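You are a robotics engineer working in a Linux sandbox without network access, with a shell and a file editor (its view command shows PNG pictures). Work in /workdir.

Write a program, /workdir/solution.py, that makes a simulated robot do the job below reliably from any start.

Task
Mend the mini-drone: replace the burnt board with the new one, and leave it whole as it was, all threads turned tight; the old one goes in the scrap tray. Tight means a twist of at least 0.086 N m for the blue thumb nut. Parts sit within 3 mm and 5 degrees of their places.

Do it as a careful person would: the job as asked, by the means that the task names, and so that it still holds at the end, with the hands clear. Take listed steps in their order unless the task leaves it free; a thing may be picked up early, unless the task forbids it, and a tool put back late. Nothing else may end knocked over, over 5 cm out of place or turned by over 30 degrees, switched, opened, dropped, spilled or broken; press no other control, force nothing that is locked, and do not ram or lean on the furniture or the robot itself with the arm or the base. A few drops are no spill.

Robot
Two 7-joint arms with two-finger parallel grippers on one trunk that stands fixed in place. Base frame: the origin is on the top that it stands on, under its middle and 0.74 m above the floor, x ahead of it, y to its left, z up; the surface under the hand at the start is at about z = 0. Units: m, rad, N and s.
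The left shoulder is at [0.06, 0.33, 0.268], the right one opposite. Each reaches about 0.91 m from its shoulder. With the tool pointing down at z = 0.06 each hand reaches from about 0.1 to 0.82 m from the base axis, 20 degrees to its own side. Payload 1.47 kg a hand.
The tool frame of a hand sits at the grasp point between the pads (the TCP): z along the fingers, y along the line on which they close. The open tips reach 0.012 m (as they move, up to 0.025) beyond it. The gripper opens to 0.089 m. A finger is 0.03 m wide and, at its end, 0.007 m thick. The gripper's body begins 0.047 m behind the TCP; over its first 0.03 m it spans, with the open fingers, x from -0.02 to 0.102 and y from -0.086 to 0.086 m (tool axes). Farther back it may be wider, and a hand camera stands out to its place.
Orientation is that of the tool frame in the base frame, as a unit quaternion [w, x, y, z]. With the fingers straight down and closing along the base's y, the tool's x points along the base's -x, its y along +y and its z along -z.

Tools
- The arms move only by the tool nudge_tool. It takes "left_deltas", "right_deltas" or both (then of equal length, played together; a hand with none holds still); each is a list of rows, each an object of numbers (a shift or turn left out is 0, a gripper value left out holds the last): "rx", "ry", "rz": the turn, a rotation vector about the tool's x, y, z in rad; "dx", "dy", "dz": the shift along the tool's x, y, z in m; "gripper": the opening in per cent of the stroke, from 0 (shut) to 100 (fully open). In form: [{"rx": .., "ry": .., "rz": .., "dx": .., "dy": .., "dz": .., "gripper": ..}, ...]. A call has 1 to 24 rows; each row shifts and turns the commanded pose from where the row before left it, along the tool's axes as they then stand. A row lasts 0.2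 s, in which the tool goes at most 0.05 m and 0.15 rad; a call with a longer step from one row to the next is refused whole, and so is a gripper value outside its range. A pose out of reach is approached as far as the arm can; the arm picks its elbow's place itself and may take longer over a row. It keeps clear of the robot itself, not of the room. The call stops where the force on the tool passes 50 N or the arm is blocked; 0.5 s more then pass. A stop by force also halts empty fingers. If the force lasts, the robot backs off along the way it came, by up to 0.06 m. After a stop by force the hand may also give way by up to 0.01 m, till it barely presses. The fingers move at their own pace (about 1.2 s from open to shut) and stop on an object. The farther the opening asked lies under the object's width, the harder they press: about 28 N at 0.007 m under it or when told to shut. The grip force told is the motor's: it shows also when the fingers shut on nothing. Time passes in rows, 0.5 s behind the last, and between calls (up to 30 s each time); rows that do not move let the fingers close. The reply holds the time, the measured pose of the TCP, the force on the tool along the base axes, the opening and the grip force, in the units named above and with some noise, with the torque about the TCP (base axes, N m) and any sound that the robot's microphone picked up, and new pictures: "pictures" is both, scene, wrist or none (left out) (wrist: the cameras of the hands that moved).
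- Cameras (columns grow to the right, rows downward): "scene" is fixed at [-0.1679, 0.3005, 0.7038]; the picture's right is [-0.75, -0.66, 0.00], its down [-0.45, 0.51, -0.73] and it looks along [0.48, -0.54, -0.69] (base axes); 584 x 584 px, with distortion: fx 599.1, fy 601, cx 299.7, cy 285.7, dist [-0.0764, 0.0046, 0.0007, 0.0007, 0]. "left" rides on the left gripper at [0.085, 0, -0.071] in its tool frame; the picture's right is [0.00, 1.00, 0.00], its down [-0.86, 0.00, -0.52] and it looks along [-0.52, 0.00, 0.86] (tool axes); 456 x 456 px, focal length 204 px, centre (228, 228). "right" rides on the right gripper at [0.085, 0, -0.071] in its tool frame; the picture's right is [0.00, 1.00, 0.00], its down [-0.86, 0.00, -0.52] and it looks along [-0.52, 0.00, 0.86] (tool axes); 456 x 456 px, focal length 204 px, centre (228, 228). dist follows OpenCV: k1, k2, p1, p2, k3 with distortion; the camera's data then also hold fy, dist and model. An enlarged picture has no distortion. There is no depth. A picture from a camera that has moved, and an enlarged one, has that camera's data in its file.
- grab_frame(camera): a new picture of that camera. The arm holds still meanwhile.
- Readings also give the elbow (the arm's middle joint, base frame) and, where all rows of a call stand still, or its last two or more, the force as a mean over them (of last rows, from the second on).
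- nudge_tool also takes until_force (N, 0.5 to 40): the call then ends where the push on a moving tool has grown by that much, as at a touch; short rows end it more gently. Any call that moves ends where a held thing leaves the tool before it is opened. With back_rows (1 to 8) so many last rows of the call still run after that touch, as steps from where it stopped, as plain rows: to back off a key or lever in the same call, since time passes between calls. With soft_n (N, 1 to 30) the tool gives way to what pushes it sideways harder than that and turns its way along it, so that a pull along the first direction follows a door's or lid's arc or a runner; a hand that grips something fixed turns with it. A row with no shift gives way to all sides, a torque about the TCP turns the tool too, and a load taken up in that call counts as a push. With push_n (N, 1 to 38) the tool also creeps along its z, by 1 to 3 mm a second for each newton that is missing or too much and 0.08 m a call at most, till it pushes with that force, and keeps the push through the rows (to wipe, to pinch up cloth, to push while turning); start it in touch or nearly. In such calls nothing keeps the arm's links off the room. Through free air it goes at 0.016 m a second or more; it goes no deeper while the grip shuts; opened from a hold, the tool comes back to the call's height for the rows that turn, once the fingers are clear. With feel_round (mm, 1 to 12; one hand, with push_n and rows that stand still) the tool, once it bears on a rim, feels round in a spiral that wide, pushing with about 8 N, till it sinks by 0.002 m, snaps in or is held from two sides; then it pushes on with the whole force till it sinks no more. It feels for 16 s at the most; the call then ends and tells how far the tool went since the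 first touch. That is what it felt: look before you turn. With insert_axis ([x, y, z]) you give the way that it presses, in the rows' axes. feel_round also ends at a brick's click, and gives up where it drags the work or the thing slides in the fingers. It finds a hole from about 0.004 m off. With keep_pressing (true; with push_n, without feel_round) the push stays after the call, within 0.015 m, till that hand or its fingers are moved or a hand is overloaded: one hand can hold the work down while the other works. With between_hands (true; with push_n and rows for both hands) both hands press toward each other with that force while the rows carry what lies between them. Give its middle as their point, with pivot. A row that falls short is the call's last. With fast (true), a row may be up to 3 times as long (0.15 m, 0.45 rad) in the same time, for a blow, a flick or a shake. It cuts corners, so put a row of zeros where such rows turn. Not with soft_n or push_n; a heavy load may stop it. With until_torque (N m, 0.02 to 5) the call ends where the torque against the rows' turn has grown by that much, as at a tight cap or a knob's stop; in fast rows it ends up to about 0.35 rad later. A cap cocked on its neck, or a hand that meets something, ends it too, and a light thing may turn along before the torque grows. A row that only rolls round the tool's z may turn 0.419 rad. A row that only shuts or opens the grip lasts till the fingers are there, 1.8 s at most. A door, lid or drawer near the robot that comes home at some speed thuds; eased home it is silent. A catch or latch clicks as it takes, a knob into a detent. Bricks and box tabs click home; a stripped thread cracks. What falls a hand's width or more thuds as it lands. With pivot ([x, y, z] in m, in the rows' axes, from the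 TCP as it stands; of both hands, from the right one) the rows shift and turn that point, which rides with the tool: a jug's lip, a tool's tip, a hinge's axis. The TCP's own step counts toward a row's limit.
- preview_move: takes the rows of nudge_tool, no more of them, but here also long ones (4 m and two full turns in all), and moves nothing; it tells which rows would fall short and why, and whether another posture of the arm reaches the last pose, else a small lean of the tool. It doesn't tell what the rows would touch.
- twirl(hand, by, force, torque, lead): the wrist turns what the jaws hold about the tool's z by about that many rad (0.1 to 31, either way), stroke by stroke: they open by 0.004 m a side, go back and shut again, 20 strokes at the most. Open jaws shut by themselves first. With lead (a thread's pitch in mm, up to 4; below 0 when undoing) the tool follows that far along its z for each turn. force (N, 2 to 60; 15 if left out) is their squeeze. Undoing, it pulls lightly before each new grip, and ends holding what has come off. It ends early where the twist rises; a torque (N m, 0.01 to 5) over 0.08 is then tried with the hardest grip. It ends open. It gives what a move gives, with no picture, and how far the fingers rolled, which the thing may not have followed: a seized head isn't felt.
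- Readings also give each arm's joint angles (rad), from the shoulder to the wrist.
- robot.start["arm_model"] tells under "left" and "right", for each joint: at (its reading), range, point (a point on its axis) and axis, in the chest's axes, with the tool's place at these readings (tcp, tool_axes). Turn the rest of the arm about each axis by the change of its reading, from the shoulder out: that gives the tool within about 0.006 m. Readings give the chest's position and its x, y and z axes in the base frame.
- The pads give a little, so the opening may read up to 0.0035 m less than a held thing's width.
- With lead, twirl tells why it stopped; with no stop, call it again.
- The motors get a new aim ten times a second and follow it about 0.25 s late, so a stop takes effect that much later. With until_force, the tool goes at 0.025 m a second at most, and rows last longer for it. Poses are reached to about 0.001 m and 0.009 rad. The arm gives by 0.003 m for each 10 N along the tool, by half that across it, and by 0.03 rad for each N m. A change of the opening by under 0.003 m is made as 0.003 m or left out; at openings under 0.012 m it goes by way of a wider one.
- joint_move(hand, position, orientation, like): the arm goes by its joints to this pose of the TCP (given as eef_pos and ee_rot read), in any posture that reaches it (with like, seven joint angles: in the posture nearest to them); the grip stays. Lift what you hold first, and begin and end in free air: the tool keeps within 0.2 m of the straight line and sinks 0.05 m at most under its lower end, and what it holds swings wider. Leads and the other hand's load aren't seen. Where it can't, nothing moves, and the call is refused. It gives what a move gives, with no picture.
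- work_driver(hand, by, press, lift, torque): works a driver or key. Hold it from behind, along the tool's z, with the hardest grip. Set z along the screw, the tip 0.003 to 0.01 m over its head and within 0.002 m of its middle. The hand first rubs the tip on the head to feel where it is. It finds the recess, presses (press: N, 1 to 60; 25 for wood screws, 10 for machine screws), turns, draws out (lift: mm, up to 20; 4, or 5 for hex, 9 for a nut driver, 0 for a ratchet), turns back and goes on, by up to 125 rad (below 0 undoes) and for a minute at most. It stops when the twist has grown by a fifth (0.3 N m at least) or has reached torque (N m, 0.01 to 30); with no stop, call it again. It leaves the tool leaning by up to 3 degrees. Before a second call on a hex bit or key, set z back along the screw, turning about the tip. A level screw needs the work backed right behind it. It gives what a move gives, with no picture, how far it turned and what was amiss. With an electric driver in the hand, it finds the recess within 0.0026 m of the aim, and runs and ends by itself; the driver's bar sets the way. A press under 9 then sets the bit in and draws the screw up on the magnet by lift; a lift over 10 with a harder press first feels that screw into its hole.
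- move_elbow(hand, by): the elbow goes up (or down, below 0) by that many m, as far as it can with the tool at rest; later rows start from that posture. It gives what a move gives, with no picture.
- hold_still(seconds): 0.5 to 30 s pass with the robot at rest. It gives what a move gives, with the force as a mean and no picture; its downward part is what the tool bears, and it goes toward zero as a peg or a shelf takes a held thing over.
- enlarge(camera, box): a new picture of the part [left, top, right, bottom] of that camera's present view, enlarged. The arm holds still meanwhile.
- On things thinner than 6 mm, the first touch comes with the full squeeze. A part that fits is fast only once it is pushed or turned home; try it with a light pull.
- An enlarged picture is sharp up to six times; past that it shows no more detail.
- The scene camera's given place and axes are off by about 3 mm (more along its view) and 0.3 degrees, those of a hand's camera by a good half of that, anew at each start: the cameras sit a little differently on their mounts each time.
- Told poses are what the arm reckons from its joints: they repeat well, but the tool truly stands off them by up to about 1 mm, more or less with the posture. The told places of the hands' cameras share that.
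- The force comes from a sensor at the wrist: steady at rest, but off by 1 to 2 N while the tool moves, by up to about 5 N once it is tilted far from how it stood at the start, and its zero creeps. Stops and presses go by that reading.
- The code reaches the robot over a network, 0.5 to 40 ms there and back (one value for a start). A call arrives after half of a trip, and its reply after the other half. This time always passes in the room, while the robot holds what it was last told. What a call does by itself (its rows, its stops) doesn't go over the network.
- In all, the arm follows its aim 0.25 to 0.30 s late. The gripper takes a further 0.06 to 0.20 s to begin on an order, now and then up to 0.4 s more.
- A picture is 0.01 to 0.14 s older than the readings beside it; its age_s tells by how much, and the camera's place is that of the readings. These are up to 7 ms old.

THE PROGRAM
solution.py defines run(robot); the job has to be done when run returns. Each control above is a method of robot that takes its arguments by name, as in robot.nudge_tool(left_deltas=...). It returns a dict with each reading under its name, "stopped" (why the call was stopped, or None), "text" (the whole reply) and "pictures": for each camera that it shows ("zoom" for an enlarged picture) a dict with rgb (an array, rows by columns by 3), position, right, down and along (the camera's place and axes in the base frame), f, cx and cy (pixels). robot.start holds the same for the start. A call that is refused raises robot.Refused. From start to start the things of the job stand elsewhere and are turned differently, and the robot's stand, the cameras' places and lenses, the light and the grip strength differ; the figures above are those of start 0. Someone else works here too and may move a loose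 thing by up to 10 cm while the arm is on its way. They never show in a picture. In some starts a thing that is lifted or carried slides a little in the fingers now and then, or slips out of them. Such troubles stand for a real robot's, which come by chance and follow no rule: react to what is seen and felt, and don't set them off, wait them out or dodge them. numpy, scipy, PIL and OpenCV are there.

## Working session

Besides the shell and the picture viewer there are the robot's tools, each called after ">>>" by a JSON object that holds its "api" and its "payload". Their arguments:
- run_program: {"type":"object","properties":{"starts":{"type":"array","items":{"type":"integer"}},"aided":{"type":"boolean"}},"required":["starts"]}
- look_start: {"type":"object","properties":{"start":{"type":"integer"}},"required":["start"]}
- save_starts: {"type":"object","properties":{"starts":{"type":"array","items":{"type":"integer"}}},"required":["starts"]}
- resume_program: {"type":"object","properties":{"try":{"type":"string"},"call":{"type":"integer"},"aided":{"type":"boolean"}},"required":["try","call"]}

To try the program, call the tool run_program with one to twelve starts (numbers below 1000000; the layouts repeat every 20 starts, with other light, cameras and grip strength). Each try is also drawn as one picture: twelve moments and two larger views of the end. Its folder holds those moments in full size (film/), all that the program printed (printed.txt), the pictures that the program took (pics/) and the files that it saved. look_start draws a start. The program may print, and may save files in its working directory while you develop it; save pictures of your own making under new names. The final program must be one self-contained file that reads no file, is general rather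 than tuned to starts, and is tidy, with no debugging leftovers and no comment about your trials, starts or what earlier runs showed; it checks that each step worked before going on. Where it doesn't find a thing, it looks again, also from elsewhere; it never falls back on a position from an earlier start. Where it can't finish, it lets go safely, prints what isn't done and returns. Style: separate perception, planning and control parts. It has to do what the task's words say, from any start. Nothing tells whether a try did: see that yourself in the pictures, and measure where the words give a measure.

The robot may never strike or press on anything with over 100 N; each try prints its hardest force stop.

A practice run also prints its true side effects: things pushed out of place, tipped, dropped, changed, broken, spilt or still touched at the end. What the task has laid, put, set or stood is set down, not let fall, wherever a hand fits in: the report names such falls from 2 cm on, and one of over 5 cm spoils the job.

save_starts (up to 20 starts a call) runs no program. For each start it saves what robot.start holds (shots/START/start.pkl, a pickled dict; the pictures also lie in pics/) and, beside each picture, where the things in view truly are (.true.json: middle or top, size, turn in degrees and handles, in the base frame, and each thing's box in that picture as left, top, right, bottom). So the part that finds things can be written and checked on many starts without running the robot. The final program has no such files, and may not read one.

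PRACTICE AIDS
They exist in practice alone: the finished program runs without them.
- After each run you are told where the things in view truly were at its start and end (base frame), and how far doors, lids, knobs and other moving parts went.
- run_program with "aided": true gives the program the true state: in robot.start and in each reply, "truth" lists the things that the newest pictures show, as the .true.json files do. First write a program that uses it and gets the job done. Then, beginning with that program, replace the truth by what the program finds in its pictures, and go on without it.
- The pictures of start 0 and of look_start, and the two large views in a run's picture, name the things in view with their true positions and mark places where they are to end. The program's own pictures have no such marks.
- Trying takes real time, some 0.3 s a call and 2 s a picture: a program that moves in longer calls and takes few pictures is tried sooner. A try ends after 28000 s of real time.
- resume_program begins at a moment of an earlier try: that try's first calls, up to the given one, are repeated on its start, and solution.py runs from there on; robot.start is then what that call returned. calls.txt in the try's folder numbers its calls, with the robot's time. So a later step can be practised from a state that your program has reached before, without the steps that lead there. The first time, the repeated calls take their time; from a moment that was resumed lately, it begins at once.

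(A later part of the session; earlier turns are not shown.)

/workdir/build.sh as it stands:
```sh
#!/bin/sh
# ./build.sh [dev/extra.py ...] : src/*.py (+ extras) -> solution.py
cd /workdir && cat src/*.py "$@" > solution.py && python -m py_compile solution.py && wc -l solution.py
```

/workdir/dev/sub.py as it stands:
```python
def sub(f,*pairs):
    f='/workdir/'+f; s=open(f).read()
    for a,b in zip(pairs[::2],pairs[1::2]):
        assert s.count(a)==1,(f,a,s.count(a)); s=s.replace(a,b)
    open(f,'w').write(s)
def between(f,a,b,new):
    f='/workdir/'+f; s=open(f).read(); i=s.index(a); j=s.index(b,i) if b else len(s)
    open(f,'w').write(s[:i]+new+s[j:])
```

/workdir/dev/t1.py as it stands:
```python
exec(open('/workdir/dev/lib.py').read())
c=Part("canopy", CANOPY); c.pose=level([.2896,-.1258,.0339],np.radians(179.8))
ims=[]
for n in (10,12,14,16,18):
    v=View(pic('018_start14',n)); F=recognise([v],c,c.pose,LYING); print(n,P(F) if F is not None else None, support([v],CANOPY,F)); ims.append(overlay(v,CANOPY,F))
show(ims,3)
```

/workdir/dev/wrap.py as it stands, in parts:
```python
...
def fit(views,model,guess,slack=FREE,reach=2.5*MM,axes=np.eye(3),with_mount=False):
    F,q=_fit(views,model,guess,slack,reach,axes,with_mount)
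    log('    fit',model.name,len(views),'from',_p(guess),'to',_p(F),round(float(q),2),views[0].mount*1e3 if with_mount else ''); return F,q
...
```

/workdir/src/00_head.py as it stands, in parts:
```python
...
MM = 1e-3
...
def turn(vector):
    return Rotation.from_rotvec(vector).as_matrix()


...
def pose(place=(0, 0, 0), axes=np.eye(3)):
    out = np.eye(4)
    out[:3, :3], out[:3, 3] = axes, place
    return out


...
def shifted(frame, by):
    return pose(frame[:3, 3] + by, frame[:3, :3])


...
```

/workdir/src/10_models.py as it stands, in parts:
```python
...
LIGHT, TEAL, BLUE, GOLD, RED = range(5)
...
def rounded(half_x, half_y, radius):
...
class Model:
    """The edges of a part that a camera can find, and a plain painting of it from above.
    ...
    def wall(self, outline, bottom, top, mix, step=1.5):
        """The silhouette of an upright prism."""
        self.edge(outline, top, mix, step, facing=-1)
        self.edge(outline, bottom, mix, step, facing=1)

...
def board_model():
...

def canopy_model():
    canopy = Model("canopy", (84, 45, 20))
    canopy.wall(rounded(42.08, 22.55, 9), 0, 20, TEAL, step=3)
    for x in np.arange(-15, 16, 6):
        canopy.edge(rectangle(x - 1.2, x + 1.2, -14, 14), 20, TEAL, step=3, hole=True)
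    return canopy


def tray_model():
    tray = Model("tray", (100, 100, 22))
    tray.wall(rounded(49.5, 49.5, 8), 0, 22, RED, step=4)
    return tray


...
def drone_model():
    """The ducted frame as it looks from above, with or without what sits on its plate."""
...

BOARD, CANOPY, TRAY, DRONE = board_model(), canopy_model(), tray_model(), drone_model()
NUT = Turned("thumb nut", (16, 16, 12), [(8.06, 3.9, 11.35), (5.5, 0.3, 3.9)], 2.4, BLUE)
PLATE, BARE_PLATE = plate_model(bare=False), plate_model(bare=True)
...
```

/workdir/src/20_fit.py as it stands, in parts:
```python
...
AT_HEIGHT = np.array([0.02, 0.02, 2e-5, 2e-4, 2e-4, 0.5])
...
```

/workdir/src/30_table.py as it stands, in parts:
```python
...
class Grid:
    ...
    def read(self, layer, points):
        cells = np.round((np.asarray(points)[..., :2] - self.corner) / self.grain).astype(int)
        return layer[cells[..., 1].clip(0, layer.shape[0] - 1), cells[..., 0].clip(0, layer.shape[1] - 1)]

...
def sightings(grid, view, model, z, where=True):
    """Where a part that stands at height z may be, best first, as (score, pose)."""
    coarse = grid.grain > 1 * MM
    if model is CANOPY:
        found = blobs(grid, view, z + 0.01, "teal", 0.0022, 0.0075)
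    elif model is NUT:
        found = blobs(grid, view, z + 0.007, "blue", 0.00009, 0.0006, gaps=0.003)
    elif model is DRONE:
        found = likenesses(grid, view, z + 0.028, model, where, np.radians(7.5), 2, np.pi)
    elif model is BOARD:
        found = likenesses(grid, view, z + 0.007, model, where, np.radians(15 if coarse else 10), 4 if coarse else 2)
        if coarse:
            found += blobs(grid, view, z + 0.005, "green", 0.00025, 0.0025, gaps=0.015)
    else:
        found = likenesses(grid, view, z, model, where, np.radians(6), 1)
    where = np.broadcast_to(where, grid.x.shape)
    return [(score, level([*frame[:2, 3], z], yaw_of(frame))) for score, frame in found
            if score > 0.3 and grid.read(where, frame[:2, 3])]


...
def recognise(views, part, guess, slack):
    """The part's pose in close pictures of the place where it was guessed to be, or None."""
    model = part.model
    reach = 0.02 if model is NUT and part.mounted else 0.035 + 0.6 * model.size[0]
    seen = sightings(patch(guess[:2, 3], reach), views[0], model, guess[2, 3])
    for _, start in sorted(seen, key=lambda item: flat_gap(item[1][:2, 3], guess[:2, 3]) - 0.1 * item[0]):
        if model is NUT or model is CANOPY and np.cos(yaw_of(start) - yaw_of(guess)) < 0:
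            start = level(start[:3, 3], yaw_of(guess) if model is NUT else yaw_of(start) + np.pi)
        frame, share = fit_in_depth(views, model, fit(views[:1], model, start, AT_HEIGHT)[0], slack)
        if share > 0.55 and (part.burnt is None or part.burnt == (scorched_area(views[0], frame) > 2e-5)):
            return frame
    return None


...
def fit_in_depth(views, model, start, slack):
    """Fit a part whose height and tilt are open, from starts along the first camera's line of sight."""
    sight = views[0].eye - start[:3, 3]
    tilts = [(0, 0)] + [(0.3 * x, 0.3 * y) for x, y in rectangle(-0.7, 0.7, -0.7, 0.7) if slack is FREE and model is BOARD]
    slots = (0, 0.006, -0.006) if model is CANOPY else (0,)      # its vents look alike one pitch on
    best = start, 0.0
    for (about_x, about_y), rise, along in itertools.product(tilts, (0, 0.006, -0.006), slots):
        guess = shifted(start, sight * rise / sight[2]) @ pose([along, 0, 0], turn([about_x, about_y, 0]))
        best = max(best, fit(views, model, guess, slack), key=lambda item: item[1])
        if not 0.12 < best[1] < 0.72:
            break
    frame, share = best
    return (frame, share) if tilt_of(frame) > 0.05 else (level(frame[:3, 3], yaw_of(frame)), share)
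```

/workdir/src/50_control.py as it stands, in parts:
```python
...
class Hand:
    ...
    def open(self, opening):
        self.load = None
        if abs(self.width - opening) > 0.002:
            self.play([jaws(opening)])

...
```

View /workdir/view/a.png

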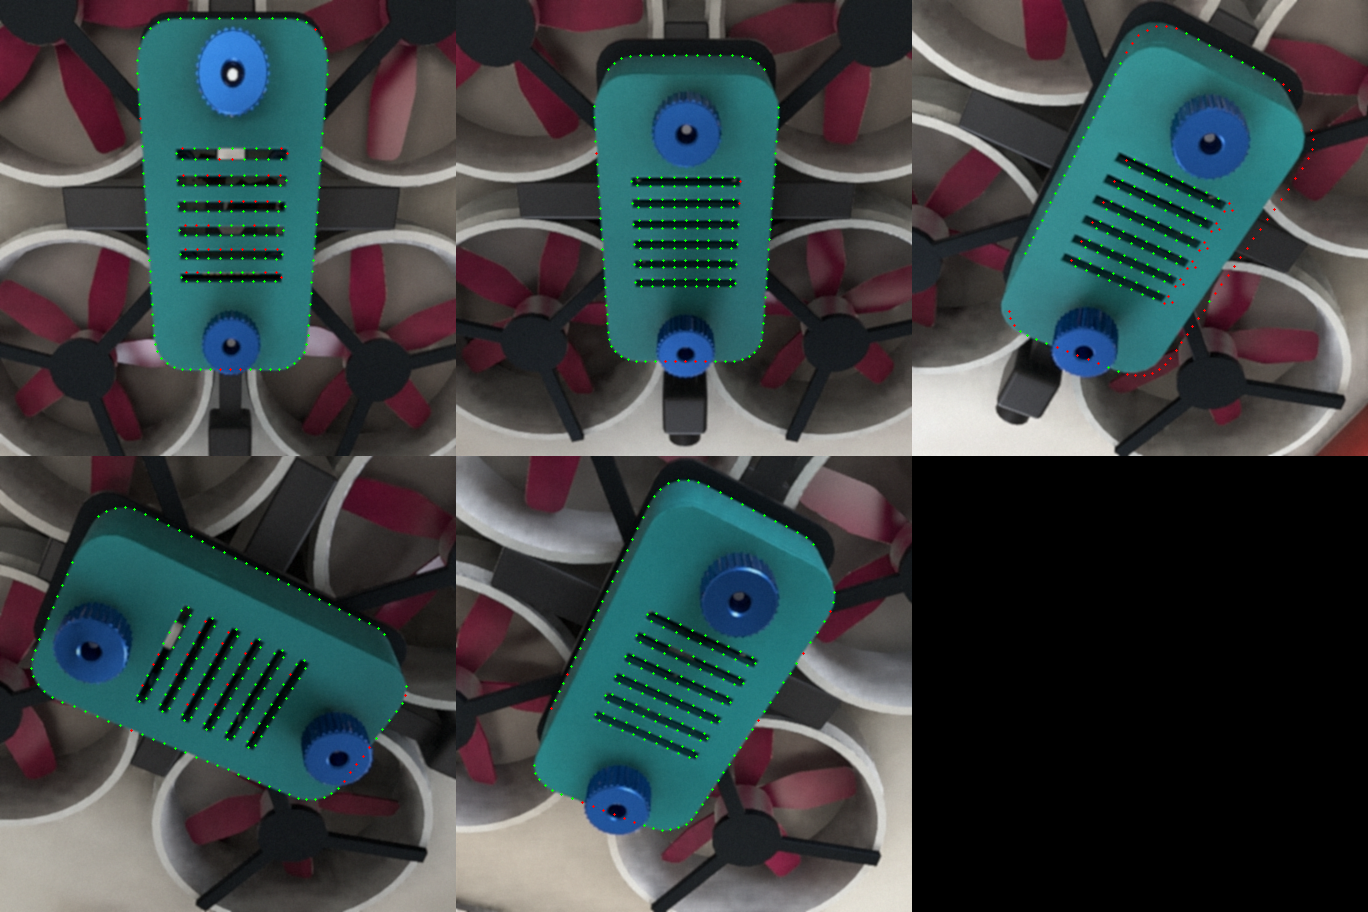

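```bash
cd /workdir && cat > dev/ed.py <<'EOF'
exec(open('dev/sub.py').read())
sub('src/30_table.py','''    slots = (0, 0.006, -0.006) if model is CANOPY else (0,)      # its vents look alike one pitch on
    best = start, 0.0
    for (about_x, about_y), rise, along in itertools.product(tilts, (0, 0.006, -0.006), slots):
        guess = shifted(start, sight * rise / sight[2]) @ pose([along, 0, 0], turn([about_x, about_y, 0]))
''','''    best = start, 0.0
    for (about_x, about_y), rise in itertools.product(tilts, (0, 0.006, -0.006)):
        guess = shifted(start, sight * rise / sight[2]) @ pose(axes=turn([about_x, about_y, 0]))
''','''        frame, share = fit_in_depth(views, model, fit(views[:1], model, start, AT_HEIGHT)[0], slack)
''','''        if model is CANOPY:
            start = fit(views[:1], CANOPY_SHELL, start, AT_HEIGHT, reach=6 * MM)[0]
        frame, share = fit_in_depth(views, model, fit(views[:1], model, start, AT_HEIGHT)[0], slack)
''')
sub('src/10_models.py','''def canopy_model():
    canopy = Model("canopy", (84, 45, 20))
    canopy.wall(rounded(42.08, 22.55, 9), 0, 20, TEAL, step=3)
    for x in np.arange(-15, 16, 6):
''','''def canopy_model(vents):
    canopy = Model("canopy", (84, 45, 20))
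    canopy.wall(rounded(42.08, 22.55, 9), 0, 20, TEAL, step=3)
    for x in np.arange(-15, 16, 6) if vents else ():
''','''BOARD, CANOPY, TRAY, DRONE = board_model(), canopy_model(), tray_model(), drone_model()
''','''BOARD, TRAY, DRONE = board_model(), tray_model(), drone_model()
CANOPY, CANOPY_SHELL = canopy_model(vents=True), canopy_model(vents=False)
''')
EOF
python dev/ed.py && python dev/t1.py && ./build.sh dev/wrap.py
```

```text
10 [289.65 -125.70 33.67] y179.8 t0.0 0.8155339805825242
12 [289.70 -125.85 34.07] y179.8 t0.0 0.9607843137254902
14 [289.13 -126.19 34.13] y179.8 t0.0 0.9658536585365853
16 [291.54 -126.10 34.11] y179.8 t0.0 0.8823529411764706
18 [291.45 -128.46 33.70] y179.8 t0.0 0.9411764705882353
1702 solution.py
```

>>> {"api": "run_program", "payload": {"starts": [0,1,2,3,4,5,7,10,14,16,17,18], "aided": true}}

```text
start 0: the program ran to its end; ended at 783 s after 461 calls; force stops 0; side effects: none; picture: runs/019_start0/film.png
truly, at the start (base frame, m): ducted frame middle [0.204, -0.113, 0.03], turned -78.0 degrees; new board middle [0.353, -0.087, 0.005], turned 112.0 degrees; drone canopy middle [0.205, -0.113, 0.043], turned -78.0 degrees; blue thumb nut middle [0.174, -0.119, 0.059], turned -78.0 degrees; blue thumb nut middle [0.235, -0.106, 0.059], turned -78.0 degrees; burnt board middle [0.205, -0.113, 0.038], turned -78.0 degrees; scrap tray top [0.23, -0.3, 0.004], turned -93.0 degrees; scrap tray middle [0.23, -0.3, 0.011], turned -93.0 degrees; mini-drone leaflet middle [0.525, -0.149, 0.133], turned -94.0 degrees; lithium cell middle [0.381, 0.193, 0.041], turned -90.0 degrees; lithium cell middle [0.329, 0.193, 0.041], turned -90.0 degrees; lithium cell middle [0.381, 0.245, 0.041], turned -90.0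 degrees; spares pad middle [0.23, 0.06, 0.004], turned -86.0 degrees; lithium cell middle [0.329, 0.245, 0.041], turned -90.0 degrees; cell stand middle [0.355, 0.245, 0.009], turned -90.0 degrees; lithium cell middle [0.381, 0.297, 0.041], turned -90.0 degrees
truly, at the end (base frame, m): ducted frame middle [0.218, -0.109, 0.03], turned -74.0 degrees; new board middle [0.219, -0.109, 0.038], turned -74.0 degrees; drone canopy middle [0.219, -0.109, 0.043], turned -74.0 degrees; blue thumb nut middle [0.189, -0.117, 0.059], turned -92.0 degrees; blue thumb nut middle [0.249, -0.101, 0.059], turned -74.0 degrees; burnt board middle [0.23, -0.301, 0.009], turned -93.0 degrees; scrap tray top [0.23, -0.3, 0.004], turned -93.0 degrees; spares pad middle [0.23, 0.06, 0.004], turned -86.0 degrees; scrap tray middle [0.23, -0.3, 0.011], turned -93.0 degrees; mini-drone leaflet middle [0.525, -0.149, 0.133], turned -94.0 degrees; lithium cell middle [0.329, 0.193, 0.041], turned -90.0 degrees; lithium cell middle [0.381, 0.193, 0.041], turned -90.0 degrees; red socket cap middle [0.243, 0.21, 0.014], turned -90.0 degrees; brass thumb nut middle [0.187, 0.21, 0.012], turned 90.0 degrees; lithium cell middle [0.329, 0.245, 0.041], turned -90.0 degrees; small parts board middle [0.215, 0.245, 0.01], turned -90.0 degrees
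done: look over the table
done: take off the first nut
done: take off the second nut
done: take off the canopy
done: scrap the burnt board
put on the new board: the fingers missed the new board
done: put on the new board
done: put on the canopy
done: put on the first nut
done: put on the second nut
done: tighten the first nut
done: tighten the second nut
done: inspect the drone
calls 461 wall 2333

start 1: the program ran to its end; ended at 781 s after 448 calls; force stops 0; side effects: none; picture: runs/019_start1/film.png
truly, at the start (base frame, m): ducted frame middle [0.184, -0.179, 0.03], turned -92.0 degrees; new board middle [0.264, 0.024, 0.01], turned 142.0 degrees; drone canopy middle [0.185, -0.179, 0.043], turned -92.0 degrees; blue thumb nut middle [0.154, -0.177, 0.059], turned -92.0 degrees; blue thumb nut middle [0.216, -0.18, 0.059], turned -92.0 degrees; burnt board middle [0.185, -0.179, 0.038], turned -92.0 degrees; scrap tray top [0.23, -0.35, 0.004], turned -93.0 degrees; mini-drone leaflet middle [0.543, -0.163, 0.133], turned -89.0 degrees; spares pad middle [0.312, -0.004, 0.004], turned -108.0 degrees; scrap tray middle [0.23, -0.35, 0.011], turned -93.0 degrees; lithium cell middle [0.381, 0.143, 0.041], turned -90.0 degrees; lithium cell middle [0.329, 0.143, 0.041], turned -90.0 degrees; lithium cell middle [0.381, 0.195, 0.041], turned -90.0 degrees; lithium cell middle [0.329, 0.195, 0.041], turned -90.0 degrees; red socket cap middle [0.243, 0.16, 0.014], turned -90.0 degrees; cell stand middle [0.355, 0.195, 0.009], turned -90.0 degrees
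truly, at the end (base frame, m): ducted frame middle [0.2, -0.171, 0.03], turned -87.0 degrees; new board middle [0.2, -0.171, 0.038], turned -87.0 degrees; drone canopy middle [0.2, -0.17, 0.043], turned -87.0 degrees; blue thumb nut middle [0.17, -0.172, 0.059], turned -88.0 degrees; blue thumb nut middle [0.231, -0.169, 0.059], turned -111.0 degrees; burnt board middle [0.23, -0.35, 0.009], turned -93.0 degrees; scrap tray top [0.23, -0.35, 0.004], turned -93.0 degrees; scrap tray middle [0.23, -0.35, 0.011], turned -93.0 degrees; spares pad middle [0.312, -0.004, 0.004], turned -108.0 degrees; mini-drone leaflet middle [0.543, -0.163, 0.133], turned -89.0 degrees; lithium cell middle [0.329, 0.143, 0.041], turned -90.0 degrees; red socket cap middle [0.243, 0.16, 0.014], turned -90.0 degrees; lithium cell middle [0.381, 0.143, 0.041], turned -90.0 degrees; brass thumb nut middle [0.187, 0.16, 0.012], turned 90.0 degrees; lithium cell middle [0.329, 0.195, 0.041], turned -90.0 degrees; small parts board middle [0.215, 0.195, 0.01], turned -90.0 degrees
done: look over the table
done: take off the first nut
done: take off the second nut
done: take off the canopy
done: scrap the burnt board
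done: put on the new board
done: put on the canopy
done: put on the first nut
done: put on the second nut
done: tighten the first nut
done: tighten the second nut
done: inspect the drone
calls 448 wall 2332

start 2: the program ran to its end; ended at 955 s after 559 calls; force stops 0; side effects: none; picture: runs/019_start2/film.png
truly, at the start (base frame, m): ducted frame middle [0.352, -0.105, 0.03], turned -82.0 degrees; new board middle [0.176, -0.166, 0.005], turned 26.0 degrees; drone canopy middle [0.353, -0.105, 0.043], turned -82.0 degrees; blue thumb nut middle [0.322, -0.109, 0.059], turned -82.0 degrees; blue thumb nut middle [0.384, -0.1, 0.059], turned -82.0 degrees; burnt board middle [0.353, -0.105, 0.038], turned -82.0 degrees; scrap tray top [0.23, -0.3, 0.004], turned -93.0 degrees; mini-drone leaflet middle [0.569, -0.115, 0.133], turned -90.0 degrees; lithium cell middle [0.381, 0.193, 0.041], turned -90.0 degrees; lithium cell middle [0.329, 0.193, 0.041], turned -90.0 degrees; lithium cell middle [0.381, 0.245, 0.041], turned -90.0 degrees; lithium cell middle [0.329, 0.245, 0.041], turned -90.0 degrees; cell stand middle [0.355, 0.245, 0.009], turned -90.0 degrees; spares pad middle [0.23, 0.06, 0.004], turned -86.0 degrees; lithium cell middle [0.381, 0.297, 0.041], turned -90.0 degrees; lithium cell middle [0.329, 0.297, 0.041], turned -90.0 degrees
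truly, at the end (base frame, m): ducted frame middle [0.373, -0.082, 0.03], turned -90.0 degrees; new board middle [0.375, -0.082, 0.038], turned -90.0 degrees; drone canopy middle [0.374, -0.082, 0.043], turned -90.0 degrees; blue thumb nut middle [0.343, -0.082, 0.059], turned -116.0 degrees; blue thumb nut middle [0.405, -0.082, 0.059], turned -91.0 degrees; burnt board middle [0.229, -0.299, 0.009], turned -93.0 degrees; scrap tray top [0.23, -0.3, 0.004], turned -93.0 degrees; mini-drone leaflet middle [0.569, -0.115, 0.133], turned -90.0 degrees; spares pad middle [0.23, 0.06, 0.004], turned -86.0 degrees; lithium cell middle [0.381, 0.193, 0.041], turned -90.0 degrees; lithium cell middle [0.329, 0.193, 0.041], turned -90.0 degrees; scrap tray middle [0.23, -0.3, 0.011], turned -93.0 degrees; lithium cell middle [0.381, 0.245, 0.041], turned -90.0 degrees; lithium cell middle [0.329, 0.245, 0.041], turned -90.0 degrees; red socket cap middle [0.243, 0.21, 0.014], turned -90.0 degrees; cell stand middle [0.355, 0.245, 0.009], turned -90.0 degrees
done: look over the table
done: take off the first nut
done: take off the second nut
done: take off the canopy
done: scrap the burnt board
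put on the new board: the fingers missed the new board
done: put on the new board
put on the canopy: the canopy doesn't go onto its seat
done: put on the canopy
done: put on the first nut
done: put on the second nut
done: tighten the first nut
tighten the second nut: the second nut isn't where it was
done: tighten the second nut
done: inspect the drone
calls 559 wall 2754

start 3: the program ran to its end; ended at 784 s after 460 calls; force stops 0; side effects: none; picture: runs/019_start3/film.png
truly, at the start (base frame, m): ducted frame middle [0.237, -0.117, 0.03], turned -91.0 degrees; drone canopy middle [0.238, -0.117, 0.043], turned -91.0 degrees; blue thumb nut middle [0.207, -0.117, 0.059], turned -91.0 degrees; blue thumb nut middle [0.269, -0.118, 0.059], turned -91.0 degrees; burnt board middle [0.238, -0.117, 0.038], turned -91.0 degrees; scrap tray top [0.23, -0.3, 0.004], turned -93.0 degrees; mini-drone leaflet middle [0.509, -0.219, 0.133], turned -77.0 degrees; scrap tray middle [0.23, -0.3, 0.011], turned -93.0 degrees; lithium cell middle [0.381, 0.193, 0.041], turned -90.0 degrees; lithium cell middle [0.329, 0.193, 0.041], turned -90.0 degrees; lithium cell middle [0.381, 0.245, 0.041], turned -90.0 degrees; spares pad middle [0.217, 0.087, 0.004], turned -102.0 degrees; lithium cell middle [0.329, 0.245, 0.041], turned -90.0 degrees; cell stand middle [0.355, 0.245, 0.009], turned -90.0 degrees
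truly, at the end (base frame, m): ducted frame middle [0.247, -0.117, 0.03], turned -81.0 degrees; new board middle [0.247, -0.117, 0.038], turned -81.0 degrees; drone canopy middle [0.247, -0.118, 0.043], turned -81.0 degrees; blue thumb nut middle [0.217, -0.122, 0.059], turned -108.0 degrees; blue thumb nut middle [0.278, -0.112, 0.059], turned -65.0 degrees; burnt board middle [0.229, -0.299, 0.009], turned -93.0 degrees; scrap tray top [0.23, -0.3, 0.004], turned -93.0 degrees; mini-drone leaflet middle [0.509, -0.219, 0.133], turned -77.0 degrees; scrap tray middle [0.23, -0.3, 0.011], turned -93.0 degrees; spares pad middle [0.217, 0.087, 0.004], turned -102.0 degrees; lithium cell middle [0.329, 0.193, 0.041], turned -90.0 degrees; lithium cell middle [0.381, 0.193, 0.041], turned -90.0 degrees; red socket cap middle [0.243, 0.21, 0.014], turned -90.0 degrees; brass thumb nut middle [0.187, 0.21, 0.012], turned 90.0 degrees; lithium cell middle [0.329, 0.245, 0.041], turned -90.0 degrees; lithium cell middle [0.381, 0.245, 0.041], turned -90.0 degrees
look over the table: the pictures of the canopy don't agree
done: look over the table
done: take off the first nut
done: take off the second nut
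done: take off the canopy
done: scrap the burnt board
done: put on the new board
done: put on the canopy
done: put on the first nut
done: put on the second nut
done: tighten the first nut
done: tighten the second nut
done: inspect the drone
calls 460 wall 2251

start 4: the program ran to its end; ended at 461 s after 295 calls; force stops 0; side effects: none; picture: runs/019_start4/film.png
truly, at the start (base frame, m): ducted frame middle [0.188, -0.147, 0.03], turned -90.0 degrees; new board middle [0.074, 0.039, 0.011], turned -17.0 degrees; drone canopy middle [0.189, -0.147, 0.043], turned -90.0 degrees; blue thumb nut middle [0.158, -0.147, 0.059], turned -90.0 degrees; blue thumb nut middle [0.22, -0.147, 0.059], turned -90.0 degrees; burnt board middle [0.189, -0.147, 0.038], turned -90.0 degrees; scrap tray top [0.18, -0.35, 0.004], turned -93.0 degrees; mini-drone leaflet middle [0.461, -0.208, 0.133], turned -93.0 degrees; lithium cell middle [0.331, 0.143, 0.041], turned -90.0 degrees; lithium cell middle [0.279, 0.143, 0.041], turned -90.0 degrees; lithium cell middle [0.331, 0.195, 0.041], turned -90.0 degrees; scrap tray middle [0.18, -0.35, 0.011], turned -93.0 degrees; lithium cell middle [0.279, 0.195, 0.041], turned -90.0 degrees; cell stand middle [0.305, 0.195, 0.009], turned -90.0 degrees; spares pad middle [0.121, 0.048, 0.004], turned -89.0 degrees; red socket cap middle [0.193, 0.16, 0.014], turned -90.0 degrees
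truly, at the end (base frame, m): ducted frame middle [0.188, -0.146, 0.03], turned -88.0 degrees; new board middle [0.189, -0.146, 0.038], turned -88.0 degrees; drone canopy middle [0.33, 0.04, 0.01], turned -178.0 degrees; blue thumb nut middle [0.259, 0.013, 0.006], turned -45.0 degrees; blue thumb nut middle [0.279, -0.294, 0.006], turned 14.0 degrees; burnt board middle [0.199, -0.352, 0.009], turned -93.0 degrees; scrap tray top [0.18, -0.35, 0.004], turned -93.0 degrees; lithium cell middle [0.331, 0.143, 0.041], turned -90.0 degrees; lithium cell middle [0.279, 0.143, 0.041], turned -90.0 degrees; lithium cell middle [0.331, 0.195, 0.041], turned -90.0 degrees; lithium cell middle [0.279, 0.195, 0.041], turned -90.0 degrees; cell stand middle [0.305, 0.195, 0.009], turned -90.0 degrees; red socket cap middle [0.193, 0.16, 0.014], turned -90.0 degrees; lithium cell middle [0.331, 0.247, 0.041], turned -90.0 degrees; lithium cell middle [0.279, 0.247, 0.041], turned -90.0 degrees; mini-drone leaflet middle [0.461, -0.208, 0.133], turned -93.0 degrees
done: look over the table
done: take off the first nut
done: take off the second nut
done: take off the canopy
done: scrap the burnt board
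done: put on the new board
put on the canopy: there is no free place on the table
put on the canopy: there is no free place on the table
put on the canopy: there is no free place on the table
put on the canopy: there is no free place on the table
put on the canopy: there is no free place on the table
put on the canopy: there is no free place on the table
put on the canopy: there is no free place on the table
put on the canopy: there is no free place on the table
not done: put on the canopy, put on the first nut, put on the second nut, tighten the first nut, tighten the second nut, inspect the drone
calls 295 wall 1202

start 5: the program ran to its end; ended at 971 s after 632 calls; force stops 0; side effects: none; picture: runs/019_start5/film.png
truly, at the start (base frame, m): ducted frame middle [0.211, -0.162, 0.03], turned -98.0 degrees; new board middle [0.458, -0.169, 0.005], turned -76.0 degrees; drone canopy middle [0.212, -0.162, 0.043], turned -98.0 degrees; blue thumb nut middle [0.181, -0.158, 0.059], turned -98.0 degrees; blue thumb nut middle [0.243, -0.166, 0.059], turned -98.0 degrees; burnt board middle [0.212, -0.162, 0.038], turned -98.0 degrees; scrap tray top [0.28, -0.35, 0.004], turned -93.0 degrees; scrap tray middle [0.28, -0.35, 0.011], turned -93.0 degrees; mini-drone leaflet middle [0.61, -0.151, 0.133], turned -89.0 degrees; lithium cell middle [0.431, 0.143, 0.041], turned -90.0 degrees; lithium cell middle [0.379, 0.143, 0.041], turned -90.0 degrees; lithium cell middle [0.431, 0.195, 0.041], turned -90.0 degrees; spares pad middle [0.28, 0.01, 0.004], turned -86.0 degrees; lithium cell middle [0.379, 0.195, 0.041], turned -90.0 degrees; cell stand middle [0.405, 0.195, 0.009], turned -90.0 degrees; lithium cell middle [0.431,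 0.247, 0.041], turned -90.0 degrees
truly, at the end (base frame, m): ducted frame middle [0.213, -0.137, 0.03], turned -109.0 degrees; new board middle [0.214, -0.138, 0.038], turned -109.0 degrees; drone canopy middle [0.214, -0.137, 0.043], turned -109.0 degrees; blue thumb nut middle [0.185, -0.127, 0.059], turned 179.0 degrees; blue thumb nut middle [0.243, -0.147, 0.059], turned -162.0 degrees; burnt board middle [0.282, -0.331, 0.009], turned 177.0 degrees; scrap tray top [0.28, -0.35, 0.004], turned -93.0 degrees; spares pad middle [0.28, 0.01, 0.004], turned -86.0 degrees; brass thumb nut middle [0.237, 0.16, 0.012], turned 90.0 degrees; red socket cap middle [0.293, 0.16, 0.014], turned -90.0 degrees; lithium cell middle [0.379, 0.143, 0.041], turned -90.0 degrees; small parts board middle [0.265, 0.195, 0.01], turned -90.0 degrees; lithium cell middle [0.431, 0.143, 0.041], turned -90.0 degrees; lithium cell middle [0.379, 0.195, 0.041], turned -90.0 degrees; purple fuse middle [0.293, 0.23, 0.024], turned -90.0 degrees; brass thumb nut middle [0.237, 0.23, 0.012], turned 90.0 degrees
look over the table: the pictures of the canopy don't agree
done: look over the table
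done: take off the first nut
done: take off the second nut
done: take off the canopy
done: scrap the burnt board
done: put on the new board
put on the canopy: the canopy doesn't sit in its place
put on the canopy: the canopy doesn't go onto its seat
done: put on the canopy
done: put on the first nut
done: put on the second nut
done: tighten the first nut
done: tighten the second nut
inspect the drone: the arm didn't get through: out of reach
inspect the drone: the arm didn't get through: out of reach
inspect the drone: the arm didn't get through: out of reach
inspect the drone: the arm didn't get through: out of reach
inspect the drone: the arm didn't get through: out of reach
inspect the drone: the arm didn't get through: out of reach
inspect the drone: the arm didn't get through: out of reach
inspect the drone: the arm didn't get through: out of reach
not done: inspect the drone
calls 632 wall 2606

start 7: the program ran to its end; ended at 420 s after 259 calls; force stops 0; side effects: none; picture: runs/019_start7/film.png
truly, at the start (base frame, m): ducted frame middle [0.267, -0.113, 0.03], turned -101.0 degrees; new board middle [0.399, 0.062, 0.005], turned 116.0 degrees; drone canopy middle [0.268, -0.113, 0.043], turned -101.0 degrees; blue thumb nut middle [0.237, -0.107, 0.059], turned -101.0 degrees; blue thumb nut middle [0.298, -0.119, 0.059], turned -101.0 degrees; burnt board middle [0.268, -0.113, 0.038], turned -101.0 degrees; scrap tray top [0.28, -0.3, 0.004], turned -93.0 degrees; mini-drone leaflet middle [0.568, -0.152, 0.133], turned -82.0 degrees; lithium cell middle [0.431, 0.193, 0.041], turned -90.0 degrees; scrap tray middle [0.28, -0.3, 0.011], turned -93.0 degrees; lithium cell middle [0.379, 0.193, 0.041], turned -90.0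 degrees; spares pad middle [0.28, 0.06, 0.004], turned -86.0 degrees; lithium cell middle [0.431, 0.245, 0.041], turned -90.0 degrees; lithium cell middle [0.379, 0.245, 0.041], turned -90.0 degrees; cell stand middle [0.405, 0.245, 0.009], turned -90.0 degrees; red socket cap middle [0.293, 0.21, 0.014], turned -90.0 degrees
truly, at the end (base frame, m): ducted frame middle [0.269, -0.115, 0.03], turned -99.0 degrees; new board middle [0.27, -0.114, 0.038], turned -98.0 degrees; drone canopy middle [0.269, -0.114, 0.043], turned -99.0 degrees; blue thumb nut middle [0.393, -0.234, 0.006], turned -57.0 degrees; blue thumb nut middle [0.188, 0.04, 0.006], turned -85.0 degrees; burnt board middle [0.281, -0.299, 0.009], turned 177.0 degrees; scrap tray top [0.28, -0.3, 0.004], turned -93.0 degrees; spares pad middle [0.28, 0.06, 0.004], turned -86.0 degrees; scrap tray middle [0.28, -0.3, 0.011], turned -93.0 degrees; mini-drone leaflet middle [0.568, -0.152, 0.133], turned -82.0 degrees; lithium cell middle [0.379, 0.193, 0.041], turned -90.0 degrees; red socket cap middle [0.293, 0.21, 0.014], turned -90.0 degrees; brass thumb nut middle [0.237, 0.21, 0.012], turned 90.0 degrees; lithium cell middle [0.431, 0.193, 0.041], turned -90.0 degrees; lithium cell middle [0.379, 0.245, 0.041], turned -90.0 degrees; small parts board middle [0.265, 0.245, 0.01], turned -90.0 degrees
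done: look over the table
done: take off the first nut
done: take off the second nut
done: take off the canopy
done: scrap the burnt board
done: put on the new board
put on the canopy: the canopy has shifted in the fingers
put on the canopy: there is no free place on the table
put on the canopy: there is no free place on the table
put on the canopy: there is no free place on the table
put on the canopy: there is no free place on the table
put on the canopy: there is no free place on the table
put on the canopy: there is no free place on the table
put on the canopy: there is no free place on the table
not done: put on the canopy, put on the first nut, put on the second nut, tighten the first nut, tighten the second nut, inspect the drone
calls 259 wall 1167

start 10: the program ran to its end; ended at 782 s after 457 calls; force stops 0; side effects: none; picture: runs/019_start10/film.png
truly, at the start (base frame, m): ducted frame middle [0.244, -0.125, 0.03], turned -84.0 degrees; new board middle [0.104, 0.06, 0.005], turned 97.0 degrees; drone canopy middle [0.245, -0.125, 0.043], turned -84.0 degrees; blue thumb nut middle [0.214, -0.128, 0.059], turned -84.0 degrees; blue thumb nut middle [0.276, -0.121, 0.059], turned -84.0 degrees; burnt board middle [0.245, -0.125, 0.038], turned -84.0 degrees; scrap tray top [0.23, -0.3, 0.004], turned -93.0 degrees; mini-drone leaflet middle [0.541, -0.186, 0.133], turned -87.0 degrees; spares pad middle [0.23, 0.06, 0.004], turned -86.0 degrees; lithium cell middle [0.381, 0.193, 0.041], turned -90.0 degrees; scrap tray middle [0.23, -0.3, 0.011], turned -93.0 degrees; lithium cell middle [0.329, 0.193, 0.041], turned -90.0 degrees; lithium cell middle [0.381, 0.245, 0.041], turned -90.0 degrees; lithium cell middle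 [0.329, 0.245, 0.041], turned -90.0 degrees; red socket cap middle [0.243, 0.21, 0.014], turned -90.0 degrees; cell stand middle [0.355, 0.245, 0.009], turned -90.0 degrees
truly, at the end (base frame, m): ducted frame middle [0.246, -0.121, 0.03], turned -74.0 degrees; new board middle [0.247, -0.12, 0.038], turned -75.0 degrees; drone canopy middle [0.247, -0.121, 0.043], turned -74.0 degrees; blue thumb nut middle [0.217, -0.129, 0.059], turned -90.0 degrees; blue thumb nut middle [0.277, -0.112, 0.059], turned -45.0 degrees; burnt board middle [0.231, -0.301, 0.009], turned -93.0 degrees; scrap tray top [0.23, -0.3, 0.004], turned -93.0 degrees; spares pad middle [0.23, 0.06, 0.004], turned -86.0 degrees; scrap tray middle [0.23, -0.3, 0.011], turned -93.0 degrees; mini-drone leaflet middle [0.541, -0.186, 0.133], turned -87.0 degrees; lithium cell middle [0.329, 0.193, 0.041], turned -90.0 degrees; lithium cell middle [0.381, 0.193, 0.041], turned -90.0 degrees; red socket cap middle [0.243, 0.21, 0.014], turned -90.0 degrees; brass thumb nut middle [0.187, 0.21, 0.012], turned 90.0 degrees; lithium cell middle [0.329, 0.245, 0.041], turned -90.0 degrees; lithium cell middle [0.381, 0.245, 0.041], turned -90.0 degrees
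done: look over the table
done: take off the first nut
done: take off the second nut
done: take off the canopy
done: scrap the burnt board
put on the new board: the fingers missed the new board
done: put on the new board
done: put on the canopy
done: put on the first nut
done: put on the second nut
done: tighten the first nut
done: tighten the second nut
done: inspect the drone
calls 457 wall 2222

start 14: the program ran to its end; ended at 409 s after 255 calls; force stops 0; side effects: none; picture: runs/019_start14/film.png
truly, at the start (base frame, m): ducted frame middle [0.29, -0.127, 0.03], turned -90.0 degrees; new board middle [0.352, 0.073, 0.005], turned -121.0 degrees; drone canopy middle [0.291, -0.127, 0.043], turned -90.0 degrees; blue thumb nut middle [0.26, -0.127, 0.059], turned -90.0 degrees; blue thumb nut middle [0.322, -0.127, 0.059], turned -90.0 degrees; burnt board middle [0.291, -0.127, 0.038], turned -90.0 degrees; scrap tray top [0.23, -0.3, 0.004], turned -93.0 degrees; mini-drone leaflet middle [0.538, -0.121, 0.133], turned -82.0 degrees; scrap tray middle [0.23, -0.3, 0.011], turned -93.0 degrees; lithium cell middle [0.381, 0.193, 0.041], turned -90.0 degrees; lithium cell middle [0.329, 0.193, 0.041], turned -90.0 degrees; lithium cell middle [0.381, 0.245, 0.041], turned -90.0 degrees; spares pad middle [0.23, 0.06, 0.004], turned -86.0 degrees; lithium cell middle [0.329, 0.245, 0.041], turned -90.0 degrees; cell stand middle [0.355, 0.245, 0.009], turned -90.0 degrees; lithium cell middle [0.381, 0.297, 0.041], turned -90.0 degrees
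truly, at the end (base frame, m): 
done: look over the table
done: take off the first nut
done: take off the second nut
done: take off the canopy
done: scrap the burnt board
done: put on the new board
put on the canopy: there is no free place on the table
put on the canopy: there is no free place on the table
put on the canopy: there is no free place on the table
put on the canopy: there is no free place on the table
put on the canopy: there is no free place on the table
put on the canopy: there is no free place on the table
put on the canopy: there is no free place on the table
put on the canopy: there is no free place on the table
not done: put on the canopy, put on the first nut, put on the second nut, tighten the first nut, tighten the second nut, inspect the drone
calls 255 wall 1224

start 16: the program ran to its end; ended at 738 s after 437 calls; force stops 0; side effects: none; picture: runs/019_start16/film.png
truly, at the start (base frame, m): ducted frame middle [0.241, -0.118, 0.03], turned -86.0 degrees; new board middle [0.378, -0.039, 0.005], turned -99.0 degrees; drone canopy middle [0.242, -0.118, 0.043], turned -86.0 degrees; blue thumb nut middle [0.211, -0.12, 0.059], turned -86.0 degrees; blue thumb nut middle [0.273, -0.116, 0.059], turned -86.0 degrees; burnt board middle [0.242, -0.118, 0.038], turned -86.0 degrees; scrap tray top [0.23, -0.3, 0.004], turned -93.0 degrees; mini-drone leaflet middle [0.527, -0.13, 0.133], turned -89.0 degrees; lithium cell middle [0.381, 0.193, 0.041], turned -90.0 degrees; scrap tray middle [0.23, -0.3, 0.011], turned -93.0 degrees; lithium cell middle [0.329, 0.193, 0.041], turned -90.0 degrees; lithium cell middle [0.381, 0.245, 0.041], turned -90.0 degrees; lithium cell middle [0.329, 0.245, 0.041],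 turned -90.0 degrees; spares pad middle [0.23, 0.06, 0.004], turned -86.0 degrees; cell stand middle [0.355, 0.245, 0.009], turned -90.0 degrees; lithium cell middle [0.381, 0.297, 0.041], turned -90.0 degrees
truly, at the end (base frame, m): ducted frame middle [0.239, -0.114, 0.03], turned -83.0 degrees; new board middle [0.24, -0.115, 0.038], turned -83.0 degrees; drone canopy middle [0.241, -0.114, 0.043], turned -83.0 degrees; blue thumb nut middle [0.21, -0.118, 0.059], turned -89.0 degrees; blue thumb nut middle [0.271, -0.111, 0.059], turned -56.0 degrees; burnt board middle [0.23, -0.301, 0.009], turned -93.0 degrees; scrap tray top [0.23, -0.3, 0.004], turned -93.0 degrees; spares pad middle [0.23, 0.06, 0.004], turned -86.0 degrees; scrap tray middle [0.23, -0.3, 0.011], turned -93.0 degrees; mini-drone leaflet middle [0.527, -0.13, 0.133], turned -89.0 degrees; lithium cell middle [0.329, 0.193, 0.041], turned -90.0 degrees; lithium cell middle [0.381, 0.193, 0.041], turned -90.0 degrees; red socket cap middle [0.243, 0.21, 0.014], turned -90.0 degrees; brass thumb nut middle [0.187, 0.21, 0.012], turned 90.0 degrees; lithium cell middle [0.329, 0.245, 0.041], turned -90.0 degrees; lithium cell middle [0.381, 0.245, 0.041], turned -90.0 degrees
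done: look over the table
done: take off the first nut
done: take off the second nut
done: take off the canopy
done: scrap the burnt board
done: put on the new board
done: put on the canopy
done: put on the first nut
done: put on the second nut
done: tighten the first nut
done: tighten the second nut
done: inspect the drone
calls 437 wall 2161

start 17: the program ran to its end; ended at 779 s after 455 calls; force stops 0; side effects: none; picture: runs/019_start17/film.png
truly, at the start (base frame, m): ducted frame middle [0.189, -0.127, 0.03], turned -86.0 degrees; new board middle [0.161, 0.077, 0.005], turned -124.0 degrees; drone canopy middle [0.19, -0.127, 0.043], turned -86.0 degrees; blue thumb nut middle [0.159, -0.129, 0.059], turned -86.0 degrees; blue thumb nut middle [0.221, -0.125, 0.059], turned -86.0 degrees; burnt board middle [0.19, -0.127, 0.038], turned -86.0 degrees; scrap tray top [0.28, -0.3, 0.004], turned -93.0 degrees; scrap tray middle [0.28, -0.3, 0.011], turned -93.0 degrees; mini-drone leaflet middle [0.582, -0.128, 0.133], turned -93.0 degrees; spares pad middle [0.28, 0.06, 0.004], turned -86.0 degrees; lithium cell middle [0.379, 0.193, 0.041], turned -90.0 degrees; lithium cell middle [0.431, 0.193, 0.041], turned -90.0 degrees; lithium cell middle [0.379, 0.245, 0.041], turned -90.0 degrees; lithium cell middle [0.431, 0.245, 0.041], turned -90.0 degrees; red socket cap middle [0.293, 0.21, 0.014], turned -90.0 degrees
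truly, at the end (base frame, m): ducted frame middle [0.191, -0.127, 0.03], turned -81.0 degrees; new board middle [0.192, -0.127, 0.038], turned -81.0 degrees; drone canopy middle [0.192, -0.127, 0.043], turned -81.0 degrees; blue thumb nut middle [0.161, -0.132, 0.059], turned -102.0 degrees; blue thumb nut middle [0.222, -0.122, 0.059], turned -83.0 degrees; burnt board middle [0.28, -0.3, 0.009], turned 177.0 degrees; scrap tray top [0.28, -0.3, 0.004], turned -93.0 degrees; scrap tray middle [0.28, -0.3, 0.011], turned -93.0 degrees; spares pad middle [0.28, 0.06, 0.004], turned -86.0 degrees; mini-drone leaflet middle [0.582, -0.128, 0.133], turned -93.0 degrees; brass thumb nut middle [0.237, 0.21, 0.012], turned 90.0 degrees; lithium cell middle [0.379, 0.193, 0.041], turned -90.0 degrees; red socket cap middle [0.293, 0.21, 0.014], turned -90.0 degrees; lithium cell middle [0.431, 0.193, 0.041], turned -90.0 degrees; small parts board middle [0.265, 0.245, 0.01], turned -90.0 degrees; lithium cell middle [0.379, 0.245, 0.041], turned -90.0 degrees
look over the table: the pictures of the canopy don't agree
done: look over the table
done: take off the first nut
done: take off the second nut
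done: take off the canopy
done: scrap the burnt board
done: put on the new board
done: put on the canopy
done: put on the first nut
done: put on the second nut
done: tighten the first nut
done: tighten the second nut
done: inspect the drone
calls 455 wall 2308

start 18: the program ran to its end; ended at 785 s after 463 calls; force stops 0; side effects: none; picture: runs/019_start18/film.png
truly, at the start (base frame, m): ducted frame middle [0.281, -0.118, 0.03], turned -97.0 degrees; new board middle [0.133, -0.002, 0.005], turned -102.0 degrees; drone canopy middle [0.282, -0.119, 0.043], turned -97.0 degrees; blue thumb nut middle [0.251, -0.115, 0.059], turned -97.0 degrees; blue thumb nut middle [0.312, -0.123, 0.059], turned -97.0 degrees; burnt board middle [0.282, -0.119, 0.038], turned -97.0 degrees; scrap tray top [0.23, -0.3, 0.004], turned -93.0 degrees; scrap tray middle [0.23, -0.3, 0.011], turned -93.0 degrees; mini-drone leaflet middle [0.525, -0.055, 0.133], turned -90.0 degrees; lithium cell middle [0.381, 0.193, 0.041], turned -90.0 degrees; lithium cell middle [0.329, 0.193, 0.041], turned -90.0 degrees; lithium cell middle [0.381, 0.245, 0.041], turned -90.0 degrees; spares pad middle [0.23, 0.06, 0.004], turned -86.0 degrees; lithium cell middle [0.329, 0.245, 0.041], turned -90.0 degrees; cell stand middle [0.355, 0.245, 0.009], turned -90.0 degrees; lithium cell middle [0.381, 0.297, 0.041], turned -90.0 degrees
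truly, at the end (base frame, m): ducted frame middle [0.296, -0.117, 0.03], turned -92.0 degrees; new board middle [0.298, -0.118, 0.038], turned -92.0 degrees; drone canopy middle [0.298, -0.118, 0.043], turned -92.0 degrees; blue thumb nut middle [0.266, -0.116, 0.059], turned -85.0 degrees; blue thumb nut middle [0.328, -0.119, 0.059], turned -50.0 degrees; burnt board middle [0.229, -0.3, 0.009], turned -93.0 degrees; scrap tray top [0.23, -0.3, 0.004], turned -93.0 degrees; mini-drone leaflet middle [0.525, -0.055, 0.133], turned -90.0 degrees; spares pad middle [0.23, 0.06, 0.004], turned -86.0 degrees; scrap tray middle [0.23, -0.3, 0.011], turned -93.0 degrees; lithium cell middle [0.329, 0.193, 0.041], turned -90.0 degrees; lithium cell middle [0.381, 0.193, 0.041], turned -90.0 degrees; red socket cap middle [0.243, 0.21, 0.014], turned -90.0 degrees; lithium cell middle [0.329, 0.245, 0.041], turned -90.0 degrees; lithium cell middle [0.381, 0.245, 0.041], turned -90.0 degrees; brass thumb nut middle [0.187, 0.21, 0.012], turned 90.0 degrees
done: look over the table
done: take off the first nut
done: take off the second nut
done: take off the canopy
done: scrap the burnt board
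done: put on the new board
done: put on the canopy
done: put on the first nut
done: put on the second nut
done: tighten the first nut
done: tighten the second nut
done: inspect the drone
calls 463 wall 2287
```

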